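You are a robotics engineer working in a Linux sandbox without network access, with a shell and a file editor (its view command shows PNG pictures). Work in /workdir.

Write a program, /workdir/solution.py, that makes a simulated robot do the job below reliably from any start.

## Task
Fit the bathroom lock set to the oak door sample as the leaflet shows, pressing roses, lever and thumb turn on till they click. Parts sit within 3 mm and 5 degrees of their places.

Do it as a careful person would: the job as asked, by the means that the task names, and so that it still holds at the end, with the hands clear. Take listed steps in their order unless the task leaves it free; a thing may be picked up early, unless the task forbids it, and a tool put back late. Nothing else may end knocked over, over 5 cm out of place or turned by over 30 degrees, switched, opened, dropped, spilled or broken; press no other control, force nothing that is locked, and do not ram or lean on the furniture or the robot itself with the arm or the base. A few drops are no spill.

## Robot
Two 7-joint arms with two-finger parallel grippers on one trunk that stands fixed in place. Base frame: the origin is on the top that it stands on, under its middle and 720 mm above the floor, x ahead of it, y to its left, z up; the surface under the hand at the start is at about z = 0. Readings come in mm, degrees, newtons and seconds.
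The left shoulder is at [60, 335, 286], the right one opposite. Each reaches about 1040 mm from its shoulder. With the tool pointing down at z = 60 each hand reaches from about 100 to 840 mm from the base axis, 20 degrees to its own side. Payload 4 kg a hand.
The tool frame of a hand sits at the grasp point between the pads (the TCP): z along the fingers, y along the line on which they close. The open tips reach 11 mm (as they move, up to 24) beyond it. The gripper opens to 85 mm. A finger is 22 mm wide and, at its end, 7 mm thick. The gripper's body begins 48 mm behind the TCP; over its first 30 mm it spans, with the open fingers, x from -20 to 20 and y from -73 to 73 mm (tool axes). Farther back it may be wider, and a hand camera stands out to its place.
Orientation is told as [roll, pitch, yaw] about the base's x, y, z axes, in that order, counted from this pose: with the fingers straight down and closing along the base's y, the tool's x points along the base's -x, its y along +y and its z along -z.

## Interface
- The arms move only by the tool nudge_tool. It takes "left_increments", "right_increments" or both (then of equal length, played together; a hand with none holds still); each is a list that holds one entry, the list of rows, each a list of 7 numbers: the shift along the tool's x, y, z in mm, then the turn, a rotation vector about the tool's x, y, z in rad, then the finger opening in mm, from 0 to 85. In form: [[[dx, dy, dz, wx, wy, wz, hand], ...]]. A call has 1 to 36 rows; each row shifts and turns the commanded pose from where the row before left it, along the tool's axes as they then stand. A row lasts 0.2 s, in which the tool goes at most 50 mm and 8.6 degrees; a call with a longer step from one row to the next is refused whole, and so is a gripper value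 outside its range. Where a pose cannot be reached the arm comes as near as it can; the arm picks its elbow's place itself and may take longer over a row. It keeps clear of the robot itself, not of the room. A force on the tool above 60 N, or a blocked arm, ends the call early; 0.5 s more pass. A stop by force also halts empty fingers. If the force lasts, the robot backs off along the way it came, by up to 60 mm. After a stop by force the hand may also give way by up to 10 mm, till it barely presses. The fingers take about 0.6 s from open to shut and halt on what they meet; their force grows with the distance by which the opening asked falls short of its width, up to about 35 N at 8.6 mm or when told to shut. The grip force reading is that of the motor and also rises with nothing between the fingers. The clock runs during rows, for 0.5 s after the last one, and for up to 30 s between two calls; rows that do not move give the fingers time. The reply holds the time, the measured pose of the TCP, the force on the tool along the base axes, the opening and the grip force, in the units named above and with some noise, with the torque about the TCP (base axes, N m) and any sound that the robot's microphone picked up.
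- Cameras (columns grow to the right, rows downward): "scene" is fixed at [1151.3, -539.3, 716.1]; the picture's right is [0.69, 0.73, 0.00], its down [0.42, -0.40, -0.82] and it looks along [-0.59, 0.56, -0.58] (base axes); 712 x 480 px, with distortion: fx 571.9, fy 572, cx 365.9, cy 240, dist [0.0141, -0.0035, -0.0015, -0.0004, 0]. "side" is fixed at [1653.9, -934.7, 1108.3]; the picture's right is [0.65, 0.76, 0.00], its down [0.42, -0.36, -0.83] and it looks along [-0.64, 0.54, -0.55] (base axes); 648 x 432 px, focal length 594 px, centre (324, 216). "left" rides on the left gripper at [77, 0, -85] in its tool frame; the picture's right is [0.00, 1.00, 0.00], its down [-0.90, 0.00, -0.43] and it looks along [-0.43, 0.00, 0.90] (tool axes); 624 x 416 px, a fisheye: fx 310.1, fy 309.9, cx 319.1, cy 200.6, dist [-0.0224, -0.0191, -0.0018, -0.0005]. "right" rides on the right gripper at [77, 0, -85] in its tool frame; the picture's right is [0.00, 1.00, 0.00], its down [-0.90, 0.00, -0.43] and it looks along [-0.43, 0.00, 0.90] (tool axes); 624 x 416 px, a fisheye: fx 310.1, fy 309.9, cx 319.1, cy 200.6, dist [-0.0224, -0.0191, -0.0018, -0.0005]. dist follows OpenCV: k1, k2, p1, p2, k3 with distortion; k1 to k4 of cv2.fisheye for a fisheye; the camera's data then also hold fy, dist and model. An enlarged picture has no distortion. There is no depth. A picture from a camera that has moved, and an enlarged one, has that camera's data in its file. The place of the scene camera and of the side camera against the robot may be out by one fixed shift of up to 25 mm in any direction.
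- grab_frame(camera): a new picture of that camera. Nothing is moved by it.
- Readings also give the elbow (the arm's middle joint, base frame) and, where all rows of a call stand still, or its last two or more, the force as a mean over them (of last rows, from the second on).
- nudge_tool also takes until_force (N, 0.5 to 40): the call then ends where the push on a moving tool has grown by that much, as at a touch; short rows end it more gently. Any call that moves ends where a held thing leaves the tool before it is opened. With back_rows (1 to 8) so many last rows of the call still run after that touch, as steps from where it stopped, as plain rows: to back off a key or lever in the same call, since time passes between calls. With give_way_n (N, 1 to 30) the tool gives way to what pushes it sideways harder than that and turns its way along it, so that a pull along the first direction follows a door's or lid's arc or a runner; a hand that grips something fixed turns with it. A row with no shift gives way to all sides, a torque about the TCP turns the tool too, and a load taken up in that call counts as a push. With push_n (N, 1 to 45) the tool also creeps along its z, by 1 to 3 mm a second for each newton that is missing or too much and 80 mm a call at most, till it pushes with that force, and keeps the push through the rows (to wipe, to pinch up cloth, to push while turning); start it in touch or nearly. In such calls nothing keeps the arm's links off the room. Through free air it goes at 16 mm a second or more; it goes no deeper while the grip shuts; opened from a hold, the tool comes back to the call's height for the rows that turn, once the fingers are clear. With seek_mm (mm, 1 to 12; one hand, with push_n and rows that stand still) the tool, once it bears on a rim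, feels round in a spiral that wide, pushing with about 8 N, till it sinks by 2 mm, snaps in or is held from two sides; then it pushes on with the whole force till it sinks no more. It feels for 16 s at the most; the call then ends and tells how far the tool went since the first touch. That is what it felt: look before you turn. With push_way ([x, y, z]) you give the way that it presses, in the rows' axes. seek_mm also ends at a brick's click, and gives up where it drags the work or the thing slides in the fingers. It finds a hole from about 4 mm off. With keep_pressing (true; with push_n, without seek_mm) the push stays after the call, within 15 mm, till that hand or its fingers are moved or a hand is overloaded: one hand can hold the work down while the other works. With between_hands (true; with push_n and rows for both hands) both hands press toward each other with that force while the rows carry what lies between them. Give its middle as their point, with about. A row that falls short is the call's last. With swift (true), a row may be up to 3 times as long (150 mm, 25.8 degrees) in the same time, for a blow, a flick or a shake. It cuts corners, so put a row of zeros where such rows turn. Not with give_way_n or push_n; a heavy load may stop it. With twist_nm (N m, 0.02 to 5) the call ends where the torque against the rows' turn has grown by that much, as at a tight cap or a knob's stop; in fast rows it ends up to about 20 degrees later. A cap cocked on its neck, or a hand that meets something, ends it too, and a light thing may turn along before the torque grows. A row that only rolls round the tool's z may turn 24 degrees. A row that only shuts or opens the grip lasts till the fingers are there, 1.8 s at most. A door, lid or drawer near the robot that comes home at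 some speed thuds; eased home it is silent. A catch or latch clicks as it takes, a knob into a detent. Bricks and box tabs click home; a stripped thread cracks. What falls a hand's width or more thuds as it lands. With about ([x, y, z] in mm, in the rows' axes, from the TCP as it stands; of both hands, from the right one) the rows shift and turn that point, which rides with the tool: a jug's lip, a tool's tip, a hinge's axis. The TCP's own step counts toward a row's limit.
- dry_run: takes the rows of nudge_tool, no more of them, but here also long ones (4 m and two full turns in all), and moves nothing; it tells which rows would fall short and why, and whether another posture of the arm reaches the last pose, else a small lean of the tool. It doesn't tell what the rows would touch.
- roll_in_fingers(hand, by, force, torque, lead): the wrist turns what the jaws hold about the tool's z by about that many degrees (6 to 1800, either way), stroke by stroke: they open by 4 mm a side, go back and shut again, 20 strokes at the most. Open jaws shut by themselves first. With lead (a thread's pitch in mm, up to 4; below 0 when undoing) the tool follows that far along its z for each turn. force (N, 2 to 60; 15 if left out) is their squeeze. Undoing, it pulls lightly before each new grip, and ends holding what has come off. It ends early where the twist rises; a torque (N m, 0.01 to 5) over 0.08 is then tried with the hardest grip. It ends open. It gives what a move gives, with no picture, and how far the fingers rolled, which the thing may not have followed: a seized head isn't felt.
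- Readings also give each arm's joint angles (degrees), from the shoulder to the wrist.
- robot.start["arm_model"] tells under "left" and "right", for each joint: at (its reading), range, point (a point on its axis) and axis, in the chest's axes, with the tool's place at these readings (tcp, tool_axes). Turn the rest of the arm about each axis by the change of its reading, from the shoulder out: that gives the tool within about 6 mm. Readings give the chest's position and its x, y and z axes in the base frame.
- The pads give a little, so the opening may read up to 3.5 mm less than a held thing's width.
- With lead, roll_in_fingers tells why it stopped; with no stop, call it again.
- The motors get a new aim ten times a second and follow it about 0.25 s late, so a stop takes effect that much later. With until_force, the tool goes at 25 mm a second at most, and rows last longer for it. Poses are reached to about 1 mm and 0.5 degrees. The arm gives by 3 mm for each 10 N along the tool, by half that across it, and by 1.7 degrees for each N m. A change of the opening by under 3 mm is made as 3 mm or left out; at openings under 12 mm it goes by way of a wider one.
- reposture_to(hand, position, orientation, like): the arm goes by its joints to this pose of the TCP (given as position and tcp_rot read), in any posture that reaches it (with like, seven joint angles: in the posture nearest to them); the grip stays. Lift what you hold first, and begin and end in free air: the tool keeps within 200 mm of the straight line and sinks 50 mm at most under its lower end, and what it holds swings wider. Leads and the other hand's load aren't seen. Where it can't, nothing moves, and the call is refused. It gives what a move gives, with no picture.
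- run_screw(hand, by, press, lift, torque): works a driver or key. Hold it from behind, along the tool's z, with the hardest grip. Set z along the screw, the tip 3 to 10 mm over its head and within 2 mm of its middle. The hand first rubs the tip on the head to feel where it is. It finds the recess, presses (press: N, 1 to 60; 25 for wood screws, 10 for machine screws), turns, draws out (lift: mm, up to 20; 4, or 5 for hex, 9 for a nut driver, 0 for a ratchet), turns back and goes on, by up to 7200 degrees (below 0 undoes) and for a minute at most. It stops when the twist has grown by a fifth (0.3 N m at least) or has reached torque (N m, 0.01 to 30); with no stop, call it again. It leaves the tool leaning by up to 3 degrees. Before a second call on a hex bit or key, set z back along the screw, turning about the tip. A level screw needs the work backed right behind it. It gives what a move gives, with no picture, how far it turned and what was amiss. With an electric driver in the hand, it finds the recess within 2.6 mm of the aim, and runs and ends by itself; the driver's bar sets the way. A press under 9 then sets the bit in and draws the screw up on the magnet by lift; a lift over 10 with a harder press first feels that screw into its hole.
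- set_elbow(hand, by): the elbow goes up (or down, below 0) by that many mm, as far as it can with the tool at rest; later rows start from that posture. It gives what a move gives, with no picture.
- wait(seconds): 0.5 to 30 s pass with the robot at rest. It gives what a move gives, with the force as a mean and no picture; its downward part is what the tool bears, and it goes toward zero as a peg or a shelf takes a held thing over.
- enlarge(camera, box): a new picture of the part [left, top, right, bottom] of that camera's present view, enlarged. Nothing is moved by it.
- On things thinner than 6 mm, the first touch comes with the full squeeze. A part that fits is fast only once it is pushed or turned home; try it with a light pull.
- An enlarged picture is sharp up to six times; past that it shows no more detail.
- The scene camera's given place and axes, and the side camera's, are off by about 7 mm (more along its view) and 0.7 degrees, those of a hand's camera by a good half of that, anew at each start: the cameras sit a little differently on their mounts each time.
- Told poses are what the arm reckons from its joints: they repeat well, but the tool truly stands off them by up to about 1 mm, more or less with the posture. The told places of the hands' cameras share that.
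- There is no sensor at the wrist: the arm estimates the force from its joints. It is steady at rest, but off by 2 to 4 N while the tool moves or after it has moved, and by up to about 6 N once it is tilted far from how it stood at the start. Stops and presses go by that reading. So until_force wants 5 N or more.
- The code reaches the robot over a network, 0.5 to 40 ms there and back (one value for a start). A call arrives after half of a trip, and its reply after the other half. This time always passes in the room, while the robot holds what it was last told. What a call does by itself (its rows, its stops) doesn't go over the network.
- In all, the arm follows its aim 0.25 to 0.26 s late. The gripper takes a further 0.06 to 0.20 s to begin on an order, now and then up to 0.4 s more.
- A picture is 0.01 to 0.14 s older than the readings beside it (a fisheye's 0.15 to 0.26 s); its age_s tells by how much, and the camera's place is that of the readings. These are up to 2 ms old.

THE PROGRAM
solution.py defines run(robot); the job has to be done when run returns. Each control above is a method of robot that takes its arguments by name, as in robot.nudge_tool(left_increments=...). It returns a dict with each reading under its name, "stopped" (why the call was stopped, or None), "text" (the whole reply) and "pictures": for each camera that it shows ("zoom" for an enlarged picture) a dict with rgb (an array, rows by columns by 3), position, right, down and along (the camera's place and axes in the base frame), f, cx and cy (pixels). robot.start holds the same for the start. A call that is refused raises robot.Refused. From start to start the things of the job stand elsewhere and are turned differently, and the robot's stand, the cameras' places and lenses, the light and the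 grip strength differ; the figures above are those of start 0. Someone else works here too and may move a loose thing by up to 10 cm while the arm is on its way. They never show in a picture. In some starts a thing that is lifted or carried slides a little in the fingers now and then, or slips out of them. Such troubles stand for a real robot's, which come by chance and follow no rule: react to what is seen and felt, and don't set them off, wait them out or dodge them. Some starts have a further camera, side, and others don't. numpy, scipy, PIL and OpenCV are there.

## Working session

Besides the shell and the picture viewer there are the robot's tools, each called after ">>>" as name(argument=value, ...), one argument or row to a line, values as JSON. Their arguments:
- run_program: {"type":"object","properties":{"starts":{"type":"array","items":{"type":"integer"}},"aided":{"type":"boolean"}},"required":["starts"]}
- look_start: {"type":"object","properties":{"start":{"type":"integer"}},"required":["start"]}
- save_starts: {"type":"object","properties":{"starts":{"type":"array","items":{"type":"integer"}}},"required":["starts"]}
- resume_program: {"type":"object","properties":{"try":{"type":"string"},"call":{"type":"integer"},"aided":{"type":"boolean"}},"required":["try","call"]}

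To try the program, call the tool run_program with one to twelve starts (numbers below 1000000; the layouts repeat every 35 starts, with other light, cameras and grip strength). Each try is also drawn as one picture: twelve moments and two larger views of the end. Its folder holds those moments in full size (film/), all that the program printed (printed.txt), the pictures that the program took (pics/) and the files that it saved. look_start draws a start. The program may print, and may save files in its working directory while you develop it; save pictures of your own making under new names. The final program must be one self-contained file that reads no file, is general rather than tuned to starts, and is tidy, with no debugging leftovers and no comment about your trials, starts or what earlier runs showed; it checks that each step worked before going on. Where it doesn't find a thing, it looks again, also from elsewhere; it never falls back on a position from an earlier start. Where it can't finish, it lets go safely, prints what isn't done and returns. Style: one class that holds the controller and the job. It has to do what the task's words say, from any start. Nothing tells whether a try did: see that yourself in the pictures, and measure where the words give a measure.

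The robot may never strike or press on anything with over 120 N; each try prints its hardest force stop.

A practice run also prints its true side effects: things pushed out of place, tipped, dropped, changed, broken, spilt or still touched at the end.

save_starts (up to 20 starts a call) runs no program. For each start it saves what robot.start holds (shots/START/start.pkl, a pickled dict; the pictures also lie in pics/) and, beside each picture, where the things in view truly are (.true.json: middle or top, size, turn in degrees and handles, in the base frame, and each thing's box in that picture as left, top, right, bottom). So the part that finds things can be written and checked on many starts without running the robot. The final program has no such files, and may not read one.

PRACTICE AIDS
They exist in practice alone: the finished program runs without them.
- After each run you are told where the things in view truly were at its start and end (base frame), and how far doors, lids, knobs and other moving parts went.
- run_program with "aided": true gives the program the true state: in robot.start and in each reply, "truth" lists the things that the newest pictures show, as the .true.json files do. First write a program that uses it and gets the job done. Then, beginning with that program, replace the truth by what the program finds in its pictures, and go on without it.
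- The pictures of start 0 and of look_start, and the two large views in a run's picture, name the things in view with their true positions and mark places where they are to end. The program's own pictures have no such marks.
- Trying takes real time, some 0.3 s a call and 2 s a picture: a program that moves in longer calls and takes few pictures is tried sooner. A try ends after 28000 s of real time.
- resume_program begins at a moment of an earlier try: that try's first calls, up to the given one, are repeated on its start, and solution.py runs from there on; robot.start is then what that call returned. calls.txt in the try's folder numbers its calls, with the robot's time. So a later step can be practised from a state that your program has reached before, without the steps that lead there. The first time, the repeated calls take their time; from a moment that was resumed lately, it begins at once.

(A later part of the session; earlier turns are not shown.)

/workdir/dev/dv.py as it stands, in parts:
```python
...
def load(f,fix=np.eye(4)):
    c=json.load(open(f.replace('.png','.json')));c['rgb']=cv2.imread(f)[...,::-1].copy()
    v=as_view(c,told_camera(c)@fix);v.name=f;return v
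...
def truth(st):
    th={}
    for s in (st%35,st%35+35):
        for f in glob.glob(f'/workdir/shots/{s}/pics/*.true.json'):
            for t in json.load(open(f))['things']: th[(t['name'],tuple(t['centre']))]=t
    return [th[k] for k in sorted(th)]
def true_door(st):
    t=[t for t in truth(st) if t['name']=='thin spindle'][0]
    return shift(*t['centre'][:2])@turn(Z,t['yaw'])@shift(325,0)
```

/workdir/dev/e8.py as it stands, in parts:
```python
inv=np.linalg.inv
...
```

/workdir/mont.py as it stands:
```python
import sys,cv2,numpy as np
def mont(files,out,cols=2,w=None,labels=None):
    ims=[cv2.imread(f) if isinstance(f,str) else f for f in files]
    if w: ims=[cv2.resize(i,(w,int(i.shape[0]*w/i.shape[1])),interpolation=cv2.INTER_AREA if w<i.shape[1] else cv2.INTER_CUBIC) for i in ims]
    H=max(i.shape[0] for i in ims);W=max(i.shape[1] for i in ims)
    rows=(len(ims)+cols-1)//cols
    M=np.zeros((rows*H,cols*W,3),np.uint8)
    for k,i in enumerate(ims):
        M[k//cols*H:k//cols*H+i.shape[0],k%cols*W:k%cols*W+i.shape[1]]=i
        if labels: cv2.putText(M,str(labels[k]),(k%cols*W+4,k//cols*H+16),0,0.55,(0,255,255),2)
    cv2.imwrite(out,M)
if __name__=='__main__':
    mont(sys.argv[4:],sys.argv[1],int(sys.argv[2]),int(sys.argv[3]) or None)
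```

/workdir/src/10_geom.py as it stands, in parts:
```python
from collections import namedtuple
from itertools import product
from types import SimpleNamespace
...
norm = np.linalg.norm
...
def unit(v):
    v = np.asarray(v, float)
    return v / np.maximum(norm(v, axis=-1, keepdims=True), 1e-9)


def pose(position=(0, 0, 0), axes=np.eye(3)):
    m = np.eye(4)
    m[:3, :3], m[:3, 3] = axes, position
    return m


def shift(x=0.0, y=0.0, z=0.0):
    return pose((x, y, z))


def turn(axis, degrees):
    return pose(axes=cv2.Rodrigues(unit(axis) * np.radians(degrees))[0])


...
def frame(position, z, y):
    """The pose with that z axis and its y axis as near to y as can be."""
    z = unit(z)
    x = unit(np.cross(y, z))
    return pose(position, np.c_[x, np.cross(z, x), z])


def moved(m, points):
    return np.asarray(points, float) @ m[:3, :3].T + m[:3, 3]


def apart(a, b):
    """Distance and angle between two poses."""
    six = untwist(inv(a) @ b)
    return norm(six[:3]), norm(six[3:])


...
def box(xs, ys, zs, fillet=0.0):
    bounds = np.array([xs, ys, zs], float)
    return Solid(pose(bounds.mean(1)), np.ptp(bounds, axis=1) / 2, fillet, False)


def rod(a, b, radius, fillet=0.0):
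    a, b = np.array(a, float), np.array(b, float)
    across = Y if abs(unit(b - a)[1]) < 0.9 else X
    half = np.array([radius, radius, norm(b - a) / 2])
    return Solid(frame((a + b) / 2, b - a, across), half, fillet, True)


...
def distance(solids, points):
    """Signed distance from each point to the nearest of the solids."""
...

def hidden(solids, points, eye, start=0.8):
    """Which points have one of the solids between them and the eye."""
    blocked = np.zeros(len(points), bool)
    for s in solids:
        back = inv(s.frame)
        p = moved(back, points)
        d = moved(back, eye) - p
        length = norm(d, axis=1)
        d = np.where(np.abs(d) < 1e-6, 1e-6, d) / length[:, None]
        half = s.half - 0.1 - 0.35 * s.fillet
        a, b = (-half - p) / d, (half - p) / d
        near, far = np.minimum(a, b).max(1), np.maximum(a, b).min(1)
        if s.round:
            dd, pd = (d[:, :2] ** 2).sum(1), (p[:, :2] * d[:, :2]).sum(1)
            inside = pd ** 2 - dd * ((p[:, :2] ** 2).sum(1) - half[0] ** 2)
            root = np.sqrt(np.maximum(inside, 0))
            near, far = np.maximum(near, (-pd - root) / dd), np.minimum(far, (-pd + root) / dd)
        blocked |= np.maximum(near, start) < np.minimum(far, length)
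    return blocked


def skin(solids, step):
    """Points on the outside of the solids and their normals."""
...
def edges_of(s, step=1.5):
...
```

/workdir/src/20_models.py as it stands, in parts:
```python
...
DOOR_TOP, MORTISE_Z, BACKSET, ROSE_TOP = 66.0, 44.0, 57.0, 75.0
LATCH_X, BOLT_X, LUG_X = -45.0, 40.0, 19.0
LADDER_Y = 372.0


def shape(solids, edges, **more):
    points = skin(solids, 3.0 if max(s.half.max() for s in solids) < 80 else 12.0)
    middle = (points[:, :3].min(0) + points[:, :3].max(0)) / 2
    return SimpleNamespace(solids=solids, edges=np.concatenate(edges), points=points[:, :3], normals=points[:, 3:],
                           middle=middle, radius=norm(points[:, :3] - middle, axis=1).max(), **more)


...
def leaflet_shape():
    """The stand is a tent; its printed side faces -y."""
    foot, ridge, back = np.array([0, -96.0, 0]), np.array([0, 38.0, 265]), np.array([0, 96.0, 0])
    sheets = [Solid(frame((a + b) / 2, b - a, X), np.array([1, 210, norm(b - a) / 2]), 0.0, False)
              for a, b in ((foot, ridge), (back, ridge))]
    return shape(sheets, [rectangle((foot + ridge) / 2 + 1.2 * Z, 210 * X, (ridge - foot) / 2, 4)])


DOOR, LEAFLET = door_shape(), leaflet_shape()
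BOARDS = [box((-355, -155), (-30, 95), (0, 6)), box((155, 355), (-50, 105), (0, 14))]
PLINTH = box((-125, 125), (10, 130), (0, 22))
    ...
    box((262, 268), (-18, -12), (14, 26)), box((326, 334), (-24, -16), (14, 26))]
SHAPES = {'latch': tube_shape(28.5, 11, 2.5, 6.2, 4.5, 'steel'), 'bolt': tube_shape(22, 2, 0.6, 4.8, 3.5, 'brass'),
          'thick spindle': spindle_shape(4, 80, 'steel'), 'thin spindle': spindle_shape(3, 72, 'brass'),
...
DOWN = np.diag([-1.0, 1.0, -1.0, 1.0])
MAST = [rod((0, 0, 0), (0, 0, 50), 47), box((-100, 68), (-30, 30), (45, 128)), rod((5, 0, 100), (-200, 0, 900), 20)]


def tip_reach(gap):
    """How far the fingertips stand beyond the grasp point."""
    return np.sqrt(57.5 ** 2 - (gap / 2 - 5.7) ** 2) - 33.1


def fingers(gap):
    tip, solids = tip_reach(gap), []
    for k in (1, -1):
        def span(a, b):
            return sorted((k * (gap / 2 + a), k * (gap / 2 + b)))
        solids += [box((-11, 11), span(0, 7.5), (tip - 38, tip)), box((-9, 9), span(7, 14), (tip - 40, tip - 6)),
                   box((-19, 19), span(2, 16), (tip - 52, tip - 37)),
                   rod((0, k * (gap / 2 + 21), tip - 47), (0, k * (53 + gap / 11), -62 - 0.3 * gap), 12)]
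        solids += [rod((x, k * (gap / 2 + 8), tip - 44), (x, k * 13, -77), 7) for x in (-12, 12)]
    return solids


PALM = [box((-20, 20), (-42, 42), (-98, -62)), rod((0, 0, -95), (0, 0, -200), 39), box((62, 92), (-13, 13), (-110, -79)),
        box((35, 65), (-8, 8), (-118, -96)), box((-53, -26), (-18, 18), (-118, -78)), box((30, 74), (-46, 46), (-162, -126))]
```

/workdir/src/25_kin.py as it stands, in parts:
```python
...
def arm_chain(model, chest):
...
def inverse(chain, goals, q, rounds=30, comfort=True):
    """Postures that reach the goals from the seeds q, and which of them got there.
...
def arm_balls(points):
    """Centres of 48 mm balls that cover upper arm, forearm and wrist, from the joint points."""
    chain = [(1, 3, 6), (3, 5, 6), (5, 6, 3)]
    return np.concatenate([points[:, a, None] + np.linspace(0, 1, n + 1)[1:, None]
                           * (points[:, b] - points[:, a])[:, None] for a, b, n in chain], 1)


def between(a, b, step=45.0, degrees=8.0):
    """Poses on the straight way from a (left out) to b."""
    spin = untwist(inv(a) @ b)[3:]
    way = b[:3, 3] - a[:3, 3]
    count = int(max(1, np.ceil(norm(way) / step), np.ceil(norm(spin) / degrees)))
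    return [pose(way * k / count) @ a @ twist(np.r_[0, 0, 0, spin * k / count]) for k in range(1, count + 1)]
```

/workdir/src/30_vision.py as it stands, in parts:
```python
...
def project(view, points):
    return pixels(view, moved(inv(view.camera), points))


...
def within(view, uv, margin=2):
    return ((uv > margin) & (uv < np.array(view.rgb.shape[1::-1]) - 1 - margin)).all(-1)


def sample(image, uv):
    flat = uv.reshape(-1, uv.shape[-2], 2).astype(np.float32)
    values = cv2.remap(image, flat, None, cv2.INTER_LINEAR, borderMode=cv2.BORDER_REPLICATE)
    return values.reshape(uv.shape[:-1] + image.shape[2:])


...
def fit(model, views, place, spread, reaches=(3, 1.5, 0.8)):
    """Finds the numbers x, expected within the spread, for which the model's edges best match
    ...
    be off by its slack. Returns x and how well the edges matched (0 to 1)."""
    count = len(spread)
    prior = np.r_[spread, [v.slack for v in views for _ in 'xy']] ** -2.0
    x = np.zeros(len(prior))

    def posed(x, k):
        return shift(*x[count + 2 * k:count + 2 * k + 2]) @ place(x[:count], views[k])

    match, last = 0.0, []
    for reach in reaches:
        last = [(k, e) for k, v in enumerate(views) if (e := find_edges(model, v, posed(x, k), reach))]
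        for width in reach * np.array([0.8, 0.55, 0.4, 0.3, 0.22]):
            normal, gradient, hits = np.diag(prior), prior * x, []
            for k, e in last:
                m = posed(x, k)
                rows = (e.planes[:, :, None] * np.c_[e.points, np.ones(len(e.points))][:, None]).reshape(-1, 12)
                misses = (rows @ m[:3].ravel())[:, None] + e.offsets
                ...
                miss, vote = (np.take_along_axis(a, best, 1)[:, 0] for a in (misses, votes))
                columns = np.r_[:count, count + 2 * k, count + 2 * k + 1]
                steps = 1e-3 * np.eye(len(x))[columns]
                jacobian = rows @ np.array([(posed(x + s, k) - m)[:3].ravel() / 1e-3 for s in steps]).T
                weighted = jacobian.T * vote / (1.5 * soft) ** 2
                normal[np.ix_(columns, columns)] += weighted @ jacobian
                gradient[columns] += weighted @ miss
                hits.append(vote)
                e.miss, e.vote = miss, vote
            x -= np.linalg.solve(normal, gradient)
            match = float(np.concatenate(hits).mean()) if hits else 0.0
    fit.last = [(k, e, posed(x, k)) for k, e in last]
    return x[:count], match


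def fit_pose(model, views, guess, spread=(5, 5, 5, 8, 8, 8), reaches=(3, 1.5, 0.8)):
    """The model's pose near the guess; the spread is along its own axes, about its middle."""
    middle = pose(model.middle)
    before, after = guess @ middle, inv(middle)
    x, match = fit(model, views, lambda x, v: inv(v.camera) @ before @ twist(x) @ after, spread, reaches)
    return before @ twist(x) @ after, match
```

```bash
cd /workdir; cat > dev/t.py <<'EOF'
exec(open('/workdir/dev/dv.py').read())
for st in range(40):
    s=pickle.load(open(f'shots/{st}/start.pkl','rb'))
    if st==0:
        print([k for k in s]);print({k:v for k,v in s['pictures']['scene'].items() if k!='rgb'});print({k:v for k,v in s['pictures']['left'].items() if k!='rgb'})
        c=arm_chain(s['arm_model']['left'],s['chest position']);print(c.points,c.axes,c.zero)
    p=s['pictures']['scene']
    print(st,s['chest position'],np.abs(np.array(s['chest axes'])-np.eye(3)).max(),s['left_position'],s['left_tcp_rot'][2],s['right_position'],np.round(p['position']),p['rgb'].shape[:2],round(p['f']),np.round(p.get('dist',[0])[:2],3)) if st%3==0 or st in(5,22) else 0
L=[]
for st in range(35):
    for t in truth(st):
        if 'leaflet' in t['name']: L.append([*moved(inv(true_door(st)),t['centre'])[:2],t['yaw']])
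print(len(L),np.min(L,0),np.max(L,0))
EOF
python dev/t.py
```

```text
['stopped', 'text', 't', 'left_position', 'left_tcp_rot', 'left_contact_force', 'left_torque', 'left_finger_gap', 'left_grasp_force', 'left_joint angles', 'left_elbow', 'right_position', 'right_tcp_rot', 'right_contact_force', 'right_torque', 'right_finger_gap', 'right_grasp_force', 'right_joint angles', 'right_elbow', 'chest position', 'chest axes', 'pictures', 'arm_model']
{'position': array([1151.3, -539.3,  716.1]), 'right': array([0.69, 0.73, 0.  ]), 'down': array([ 0.42, -0.4 , -0.82]), 'along': array([-0.59,  0.56, -0.58]), 'f': 571.9, 'cx': 365.9, 'cy': 240.0, 'fy': 572.0, 'dist': array([ 0.01, -0.  , -0.  , -0.  ,  0.  ]), 'model': 'radial', 'age_s': 0.046}
{'position': array([339.5, 194. , 419.8]), 'right': array([-0.,  1.,  0.]), 'down': array([0.9 , 0.  , 0.43]), 'along': array([ 0.43,  0.  , -0.9 ]), 'f': 310.1, 'cx': 319.1, 'cy': 200.6, 'fy': 309.9, 'dist': array([-0.02, -0.02, -0.  , -0.  ]), 'model': 'fisheye', 'age_s': 0.238}
[[ 60.  330.  157.5]
 [ 59.7 335.4 285.8]
 [103.3 343.9 491.6]
 [144.3 340.3 698. ]
 [324.4 241.3 662.6]
 [417.2 193.7 644.3]
 [417.2 193.5 476.8]] [[ 0.    0.   -1.  ]
 [-0.05  1.    0.  ]
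 [ 0.21  0.01  0.98]
 [ 0.44  0.89 -0.1 ]
 [ 0.88 -0.45 -0.17]
 [ 0.45  0.89 -0.  ]
 [ 0.   -0.   -1.  ]] [ -2.79  12.04 -29.34  89.48   5.95  80.02 152.87]
0 [0.0, -0.0, 285.8] 0.0004 [417.1, 193.5, 334.7] 0.1 [426.6, -171.4, 336.0] [1151. -539.  716.] (480, 712) 572 [ 0.01 -0.  ]
3 [0.1, 0.2, 285.5] 0.0 [474.5, 409.4, 295.0] -0.1 [447.6, -108.4, 317.9] [1333. -558.  955.] (480, 712) 656 [ 0.01 -0.  ]
5 [-0.1, 0.1, 285.8] 0.0 [412.7, 471.0, 281.8] -0.1 [373.9, -42.1, 336.0] [-333.  562. 1210.] (480, 712) 656 [ 0.01 -0.  ]
6 [-0.0, -0.1, 285.8] 0.0004 [387.2, 248.1, 325.6] 0.1 [456.1, -61.0, 364.9] [1079. -526. 1170.] (480, 712) 656 [ 0.01 -0.  ]
9 [-0.2, 0.2, 285.7] 0.0004 [422.0, 181.3, 333.0] -0.1 [437.0, -142.2, 342.8] [1493. -375. 1107.] (480, 712) 656 [ 0.01 -0.  ]
12 [-0.1, 0.0, 285.8] 0.0 [476.7, 260.8, 272.6] 0.0 [440.1, -133.1, 264.0] [1180. -389.  802.] (480, 712) 576 [ 0.01 -0.  ]
15 [-0.0, 0.0, 285.7] 0.0004 [466.0, 280.9, 326.3] 0.0 [425.0, -175.2, 338.1] [1319. -638. 1040.] (480, 712) 656 [ 0.01 -0.  ]
18 [-0.0, 0.0, 286.0] 0.0 [404.0, 219.9, 319.3] -0.1 [449.6, -97.8, 308.8] [1562. -506. 1402.] (480, 712) 656 [ 0.01 -0.  ]
21 [-0.1, 0.0, 285.9] 0.0 [472.8, 267.9, 330.1] 0.0 [447.9, -105.3, 305.5] [1390. -446. 1083.] (480, 712) 656 [ 0.01 -0.  ]
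22 [0.0, -0.0, 285.9] 0.0002 [430.7, 162.5, 305.8] -0.2 [485.4, -244.4, 333.0] [ 420. -815.  936.] (480, 712) 656 [ 0.01 -0.  ]
24 [-0.0, -0.0, 285.9] 0.0004 [388.7, 245.2, 353.1] 0.0 [367.1, -82.5, 347.6] [1352. -176.  656.] (480, 712) 547 [ 0.01 -0.  ]
27 [0.0, -0.1, 285.7] 0.0 [415.3, 198.0, 333.5] 0.1 [446.6, -111.3, 332.2] [1188. -378.  862.] (480, 712) 583 [ 0.01 -0.  ]
30 [-0.0, 0.1, 285.8] 0.0004 [445.5, 312.1, 346.2] 0.1 [429.1, -165.9, 317.4] [1289. -303.  633.] (480, 712) 624 [ 0.01 -0.  ]
33 [-0.1, -0.0, 285.6] 0.0004 [424.4, 177.2, 286.0] 0.0 [412.6, -203.2, 344.0] [1154. -405.  881.] (480, 712) 592 [ 0.01 -0.  ]
36 [0.0, -0.1, 286.1] 0.0004 [436.2, 145.3, 306.7] 0.0 [424.2, -175.4, 333.1] [1082. -502.  800.] (480, 712) 565 [ 0.01 -0.  ]
39 [-0.0, 0.1, 285.9] 0.0004 [429.7, 163.6, 268.2] 0.0 [495.1, -225.1, 284.1] [ 968. -472.  839.] (480, 712) 656 [ 0.01 -0.  ]
12 [268. 221. -88.] [376.   265.87   5.  ]
```

```bash
cd /workdir; python - <<'EOF'
s=open('src/10_geom.py').read()
s=s.replace('''def hidden(solids''','''def clearance(solids, points, horizon=70.0):
    """Like distance, but it stops counting at the horizon and so can skip far solids."""
    flat = np.reshape(points, (-1, 3))
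    low, high = flat.min(0) - horizon, flat.max(0) + horizon
    near = [s for s in solids
            if (np.abs(s.frame[:3, 3] - (low + high) / 2) < np.abs(s.frame[:3, :3]) @ s.half + (high - low) / 2).all()]
    return np.minimum(distance(near, points), horizon)


def balls(solids, size):
    """Rows of centre and radius, of balls that cover the solids."""
    found = []
    for s in solids:
        counts = np.ceil(2 * s.half / size).astype(int)
        counts[:2] = 1 if s.round else counts[:2]
        cell = s.half / counts
        centres = np.array(list(product(*(c * np.arange(1 - n, n, 2) for c, n in zip(cell, counts)))))
        found.append(np.c_[moved(s.frame, centres), np.full(len(centres), norm(cell[s.round:]))])
    return np.concatenate(found)


def hidden(solids''')
s=s.replace('''def apart(a, b):''','''def carried(poses, points):
    """The points under each of many poses."""
    return np.asarray(points, float) @ poses[..., :3, :3].swapaxes(-1, -2) + poses[..., None, :3, 3]


def apart(a, b):''')
s=s.replace("from itertools import product","from functools import lru_cache\nfrom itertools import product")
open('src/10_geom.py','w').write(s)

s=open('src/20_models.py').read()
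s=s.replace("LADDER_Y = 372.0\n","")
s=s.replace('''    return shape(sheets, [rect''','''    sheets += [box((-210, 210), (-96 + 0.5 * z, 96 - 0.22 * z), (0, z)) for z in (60, 120, 180)]
    return shape(sheets, [rect''')
s=s.replace('''SHAPES = {''','''STATION = shape(DOOR.solids + BOARDS + [PLINTH], [DOOR.edges] + [edges_of(s, 6) for s in BOARDS + [PLINTH]])
LADDER = box((-420, 420), (372, 900), (-700, 1500))
LEAFLET_ZONE = box((40, 600), (105, 380), (0, 270))
SHAPES = {''')
s=s.replace('''MAST = [rod((0, 0, 0), (0, 0, 50), 47), box((-100, 68), (-30, 30), (45, 128)), rod((5, 0, 100), (-200, 0, 900), 20)]
''','''MAST = [rod((0, 0, 0), (0, 0, 50), 47), box((-100, 68), (-30, 30), (45, 128)), rod((5, 0, 100), (-200, 0, 900), 20)]
ARM_RADIUS, OPEN = 50.0, 85.0
''')
s=s.replace("def fingers(gap):","@lru_cache\ndef fingers(gap):")
s+='''


@lru_cache
def hand_balls(gap):
    return balls(fingers(gap) + PALM, 27)


@lru_cache
def hand_skin(gap):
    """Points on a hand: fine on the fingers' ends, coarser farther back."""
    fine, coarse = skin(fingers(gap), 4)[:, :3], skin(fingers(gap) + PALM, 13)[:, :3]
    return np.concatenate([fine[fine[:, 2] > tip_reach(gap) - 26], coarse[coarse[:, 2] <= tip_reach(gap) - 26]])
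'''
open('src/20_models.py','w').write(s)

s=open('src/25_kin.py').read()
s=s.replace('''    """Centres of 48 mm balls that cover upper arm, forearm and wrist, from the joint points."""''','''    """Centres of balls that cover upper arm, forearm and wrist, from the joint points."""''')
s+='''

def follow(chain, q, start, goal):
    """The postures in which straight moves from the start poses leave the arm, and which can be made."""
    count = len(between(start[0], goal[0], 30))
    spin = Rotation.from_matrix(goal[:, :3, :3] @ start[:, :3, :3].swapaxes(1, 2)).as_rotvec()
    good = np.ones(len(q), bool)
    for share in np.arange(1, count + 1) / count:
        step = start + share * (goal - start)
        step[:, :3, :3] = Rotation.from_rotvec(share * spin).as_matrix() @ start[:, :3, :3]
        q, reached = inverse(chain, step, q, 3, False)
        good &= reached
    return q, good
'''
open('src/25_kin.py','w').write(s)
s=open('src/30_vision.py').read()
s=s.replace("    fit.last = [(k, e, posed(x, k)) for k, e in last]\n","").replace("                e.miss, e.vote = miss, vote\n","").replace("match, last = 0.0, []","match = 0.0")
open('src/30_vision.py','w').write(s)
EOF
cat > src/35_find.py <<'EOF'


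# ---------------------------------------------------------------- finding the fixed things

def ramp(value, low, high):
    return np.clip((value - low) / (high - low), 0, 1)


def ground(xs, ys, z, step):
    x, y = np.meshgrid(np.arange(*xs, step), np.arange(*ys, step))
    return np.dstack([x, y, np.full(x.shape, float(z))])


def log_colours(view):
    """Log brightness, redness and yellowness of each pixel."""
    r, g, b = np.moveaxis(np.log(cv2.GaussianBlur(view.rgb.astype(np.float32), (0, 0), 1.0) + 8), 2, 0)
    return np.dstack([(r + g + b) / 3, r - g, g - b])


def tones(view):
    """The log colours counted from the table's, which is the commonest reddish one."""
    image = log_colours(view)
    uv = project(view, ground((100, 800), (-350, 350), 0, 8).reshape(-1, 3))
    uv = uv[within(view, uv)]
    values = sample(image, uv[None])[0] if len(uv) > 50 else image[::5, ::5].reshape(-1, 3)
    values = values[values[:, 0] >= min(np.log(50), np.median(values[:, 0]))]
    hue = values[:, 1] - values[:, 2]
    return image - np.median(values[hue >= np.percentile(hue, 65)], 0)


def likeness(tone, middle, spread):
    return np.exp(-0.5 * (((tone - np.float32(middle)) / np.float32(spread)) ** 2).sum(-1))


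def find_station(views, near=None):
    """A rough pose of the door, from its wooden top, its two boards and the table round them."""
    step, corner = 8, np.array([-400, -900])
    local = ground((-416, 417), (-416, 417), 0, step)
    surfaces = ((DOOR_TOP, (0.55, -0.07, 0.10), (0.25, 0.05, 0.06)), (10, (0.5, -0.11, 0.19), (0.28, 0.05, 0.07)),
                (0, (0.0, 0.0, 0.0), (0.3, 0.05, 0.05)))
    layers = np.zeros((3, 225, 225), np.float32)
    for view in views:
        tone = tones(view)
        for layer, (height, middle, spread) in zip(layers, surfaces):
            uv = project(view, ground((corner[0], 1400), (corner[1], 900), height, step))
            layer += sample(likeness(tone, middle, spread), uv) * within(view, uv)
    places = ground((corner[0], 1400), (corner[1], 900), 0, step)
    if near is None:
        headings, allowed = range(0, 360, 3), norm(places - (350, 0, 0), axis=2) < 550
    else:
        headings, allowed = heading_of(near) + np.arange(-10, 11, 2), norm(places - near[:3, 3], axis=2) < 75
    best = (-np.inf, None)
    for heading in headings:
        turned = moved(turn(Z, -heading), local)
        to_door, to_boards = distance(DOOR.solids, turned + 40 * Z), distance(BOARDS, turned + 3 * Z)
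        masks = to_door < 0, to_boards < 0, (0 < to_boards) & (to_boards < 40) & (to_door > 30)
        score = sum(cv2.filter2D(layer, -1, np.float32(mask / mask.sum()), borderType=cv2.BORDER_CONSTANT)
                    for layer, mask in zip(layers, masks)) * allowed
        if score.max() > best[0]:
            best = score.max(), pose(places.reshape(-1, 3)[score.argmax()]) @ turn(Z, heading)
    return best[1]


def heading_of(m):
    return np.degrees(np.arctan2(m[1, 0], m[0, 0]))


def find_leaflet(views, door):
    """The pose of the leaflet's stand, from its white face, and how well its edges match."""
    rim = LEAFLET.edges[::6, :3]
    outward = unit(rim - rim.mean(0))
    poses = np.array([door @ shift(x, y) @ turn(Z, a)
                      for x in range(200, 450, 10) for y in range(170, 320, 10) for a in range(-12, 13, 3)])
    score = np.zeros(len(poses))
    for view in views:
        tone = tones(view)
        white = ramp(tone[..., 0], 0.3, 0.6) * ramp(-tone[..., 1], 0.12, 0.2) * ramp(-tone[..., 2], -0.08, 0.0)
        inner, outer = (project(view, carried(poses, rim + k * outward)) for k in (-9, 14))
        score += ((sample(white, inner) - sample(white, outer)) * within(view, inner) * within(view, outer)).sum(1)
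    guess = poses[score.argmax()]
    return fit_pose(LEAFLET, views, guess, (15, 15, 1, 0.3, 0.3, 4), (12, 6, 3))
EOF
cat > dev/t.py <<'EOF'
exec(open('/workdir/dev/dv.py').read())
print(len(hand_balls(85)),len(hand_skin(40)))
for st in range(40):
    T=true_door(st);out='%2d'%st
    for cams in (['scene'],['scene','side'],['left','right'],['scene','left','right']):
        V=[load(f'shots/{st}/pics/000_{c}.png') for c in cams]
        t=time.time();D=find_station(V);out+='  %4.0f/%3.0f'%apart(D,T)
    v=load(f'shots/{st}/pics/000_scene.png');D=find_station([v]);D2,m=fit_pose(STATION,[v],D,(15,15,15,1,1,3),(10,5,3))
    v.camera=T@inv(D2)@v.camera
    Lf,ml=find_leaflet([v],T);L=[t for t in truth(st) if 'leaflet' in t['name']]
    print(out,'fit %.2f'%m,'leaflet %.2f'%ml,(inv(T)@Lf)[:3,3].round(),round(heading_of(Lf)),(Lf[:2,3]-L[0]['centre'][:2],L[0]['yaw']) if L else '')
EOF
python dev/t.py
```

```text
74 1022
 0     6/  0     6/  0     6/  0     6/  0 fit 0.55 leaflet 0.57 [383. 261.  -0.] 0 
 1    24/  0     2/  0    14/  0    25/  0 fit 0.48 leaflet 0.27 [320. 228.  -0.] -4 (array([ 6.79, -1.87]), -4.0)
 2    25/  0     8/  0   225/ 18     6/  0 fit 0.50 leaflet 0.52 [360. 250.   0.] 5 (array([ 2.55, -1.05]), 5.0)
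 3    14/  0    10/  0    77/ 96     6/  0 fit 0.50 leaflet 0.43 [354. 256.   0.] 0 (array([ 3.94, -0.62]), 0.0)
 4    19/  0    10/  0     6/  0     2/  0 fit 0.56 leaflet 0.54 [308. 227.   1.] -6 (array([ 8.57, -1.8 ]), -6.0)
 5    11/  0    11/  0     4/  0     4/  0 fit 0.36 leaflet 0.42 [371. 252.  -0.] -88 (array([-1.13,  4.56]), -88.0)
 6    37/  0    26/  0    12/  0    26/  0 fit 0.53 leaflet 0.26 [325. 241.   0.] 0 (array([0.48, 4.74]), -2.0)
 7     8/  0     2/  0    58/ 96     6/  0 fit 0.57 leaflet 0.50 [371. 263.   1.] 0 (array([ 1.37, -1.07]), 0.0)
 8     8/  0    16/  0   106/ 93     8/  0 fit 0.54 leaflet 0.47 [368. 227.   0.] -3 
 9    31/  0    23/  0     2/  0    22/  0 fit 0.48 leaflet 0.22 [378. 255.   0.] 6 
10    10/  0    23/  0     6/  0     6/  0 fit 0.51 leaflet 0.27 [365. 234.   1.] 6 
11    14/  0    17/  0     6/  0     6/  0 fit 0.53 leaflet 0.53 [336. 251.   1.] -3 (array([ 2.14, -1.74]), -3.0)
12     8/  0     2/  0    66/ 84     8/  0 fit 0.51 leaflet 0.31 [348. 260.  -2.] 0 (array([0.27, 9.26]), 0.0)
13    16/  0    10/  0    10/  0     2/  0 fit 0.50 leaflet 0.59 [357. 253.   0.] 4 
14    10/  0     6/  0    14/  0     6/  0 fit 0.49 leaflet 0.49 [270. 256.   1.] -1 (array([1.88, 0.57]), -1.0)
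15     8/  0    10/  0   102/ 96     6/  0 fit 0.46 leaflet 0.27 [361. 223.   1.] -3 (array([1.53, 2.37]), -2.0)
16    34/  0    44/  0   109/ 93     2/  0 fit 0.49 leaflet 0.50 [364. 261.   1.] 0 
17    14/  0     6/  0     6/  0     8/  0 fit 0.50 leaflet 0.48 [309. 247.   0.] -1 
18    14/  0    14/  0    10/  0    14/  0 fit 0.46 leaflet 0.36 [310. 252.   0.] -3 
19     8/  0     6/  0     6/  0     2/  0 fit 0.51 leaflet 0.52 [373. 239.   0.] -3 
20    28/  0    22/  0   255/ 12     6/  0 fit 0.54 leaflet 0.56 [357. 230.  -1.] -2 
21    13/  0     2/  0   236/153    10/  0 fit 0.51 leaflet 0.43 [374. 263.   0.] 0 
22    29/  0     8/  0   161/159     0/  0 fit 0.56 leaflet 0.49 [376. 265.  -0.] -46 (array([-0.13, -0.88]), -46.0)
23    16/  0    26/  0     6/  0     6/  0 fit 0.56 leaflet 0.43 [372. 265.   0.] 0 
24    21/  0    25/  0   225/ 18    10/  0 fit 0.49 leaflet 0.49 [357. 253.   1.] 3 
25    14/  0    16/  0   250/ 21    14/  0 fit 0.47 leaflet 0.50 [356. 258.   1.] -1 
26    14/  0    10/  0     6/  0     6/  0 fit 0.50 leaflet 0.49 [370. 253.   1.] -1 
27     6/  0     2/  0    10/  0    10/  0 fit 0.54 leaflet 0.49 [365. 261.  -0.] 0 
28    19/  0    18/  0     2/  0     2/  0 fit 0.50 leaflet 0.54 [361. 251.   0.] 1 
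29    24/  0     8/  3    10/  0     2/  0 fit 0.49 leaflet 0.30 [361. 264.   0.] -3 
30    34/  0    26/  0     6/  0     8/  0 fit 0.30 leaflet 0.39 [349. 280.  -1.] 3 
31     8/  0     6/  0    14/  0     6/  0 fit 0.53 leaflet 0.57 [322. 261.  -0.] 0 
32    24/  0     6/  0     6/  0     3/  0 fit 0.49 leaflet 0.37 [381. 254.   0.] 0 
33    19/  0    19/  0     6/  0     2/  0 fit 0.50 leaflet 0.49 [370. 247.  -0.] 0 
34    17/  0    21/  0   116/105     6/  0 fit 0.53 leaflet 0.46 [372. 263.   1.] 0 
35    30/  0     8/  0     8/  0     8/  0 fit 0.51 leaflet 0.31 [380. 269.  -0.] 0 
36    10/  3     8/  3     6/  0     6/  0 fit 0.55 leaflet 0.53 [315. 228.   1.] -4 (array([ 1.83, -1.59]), -4.0)
37    26/  0    32/  0     6/  0     6/  0 fit 0.56 leaflet 0.56 [359. 249.   1.] 5 (array([ 1.81, -2.18]), 5.0)
38    23/  0    17/  0     6/  0    17/  0 fit 0.49 leaflet 0.35 [350. 266.  -0.] 1 (array([0.06, 9.46]), 0.0)
39    24/  0    20/  0     6/  0     6/  0 fit 0.53 leaflet 0.48 [301. 227.   1.] -6 (array([ 1.74, -1.75]), -6.0)
```

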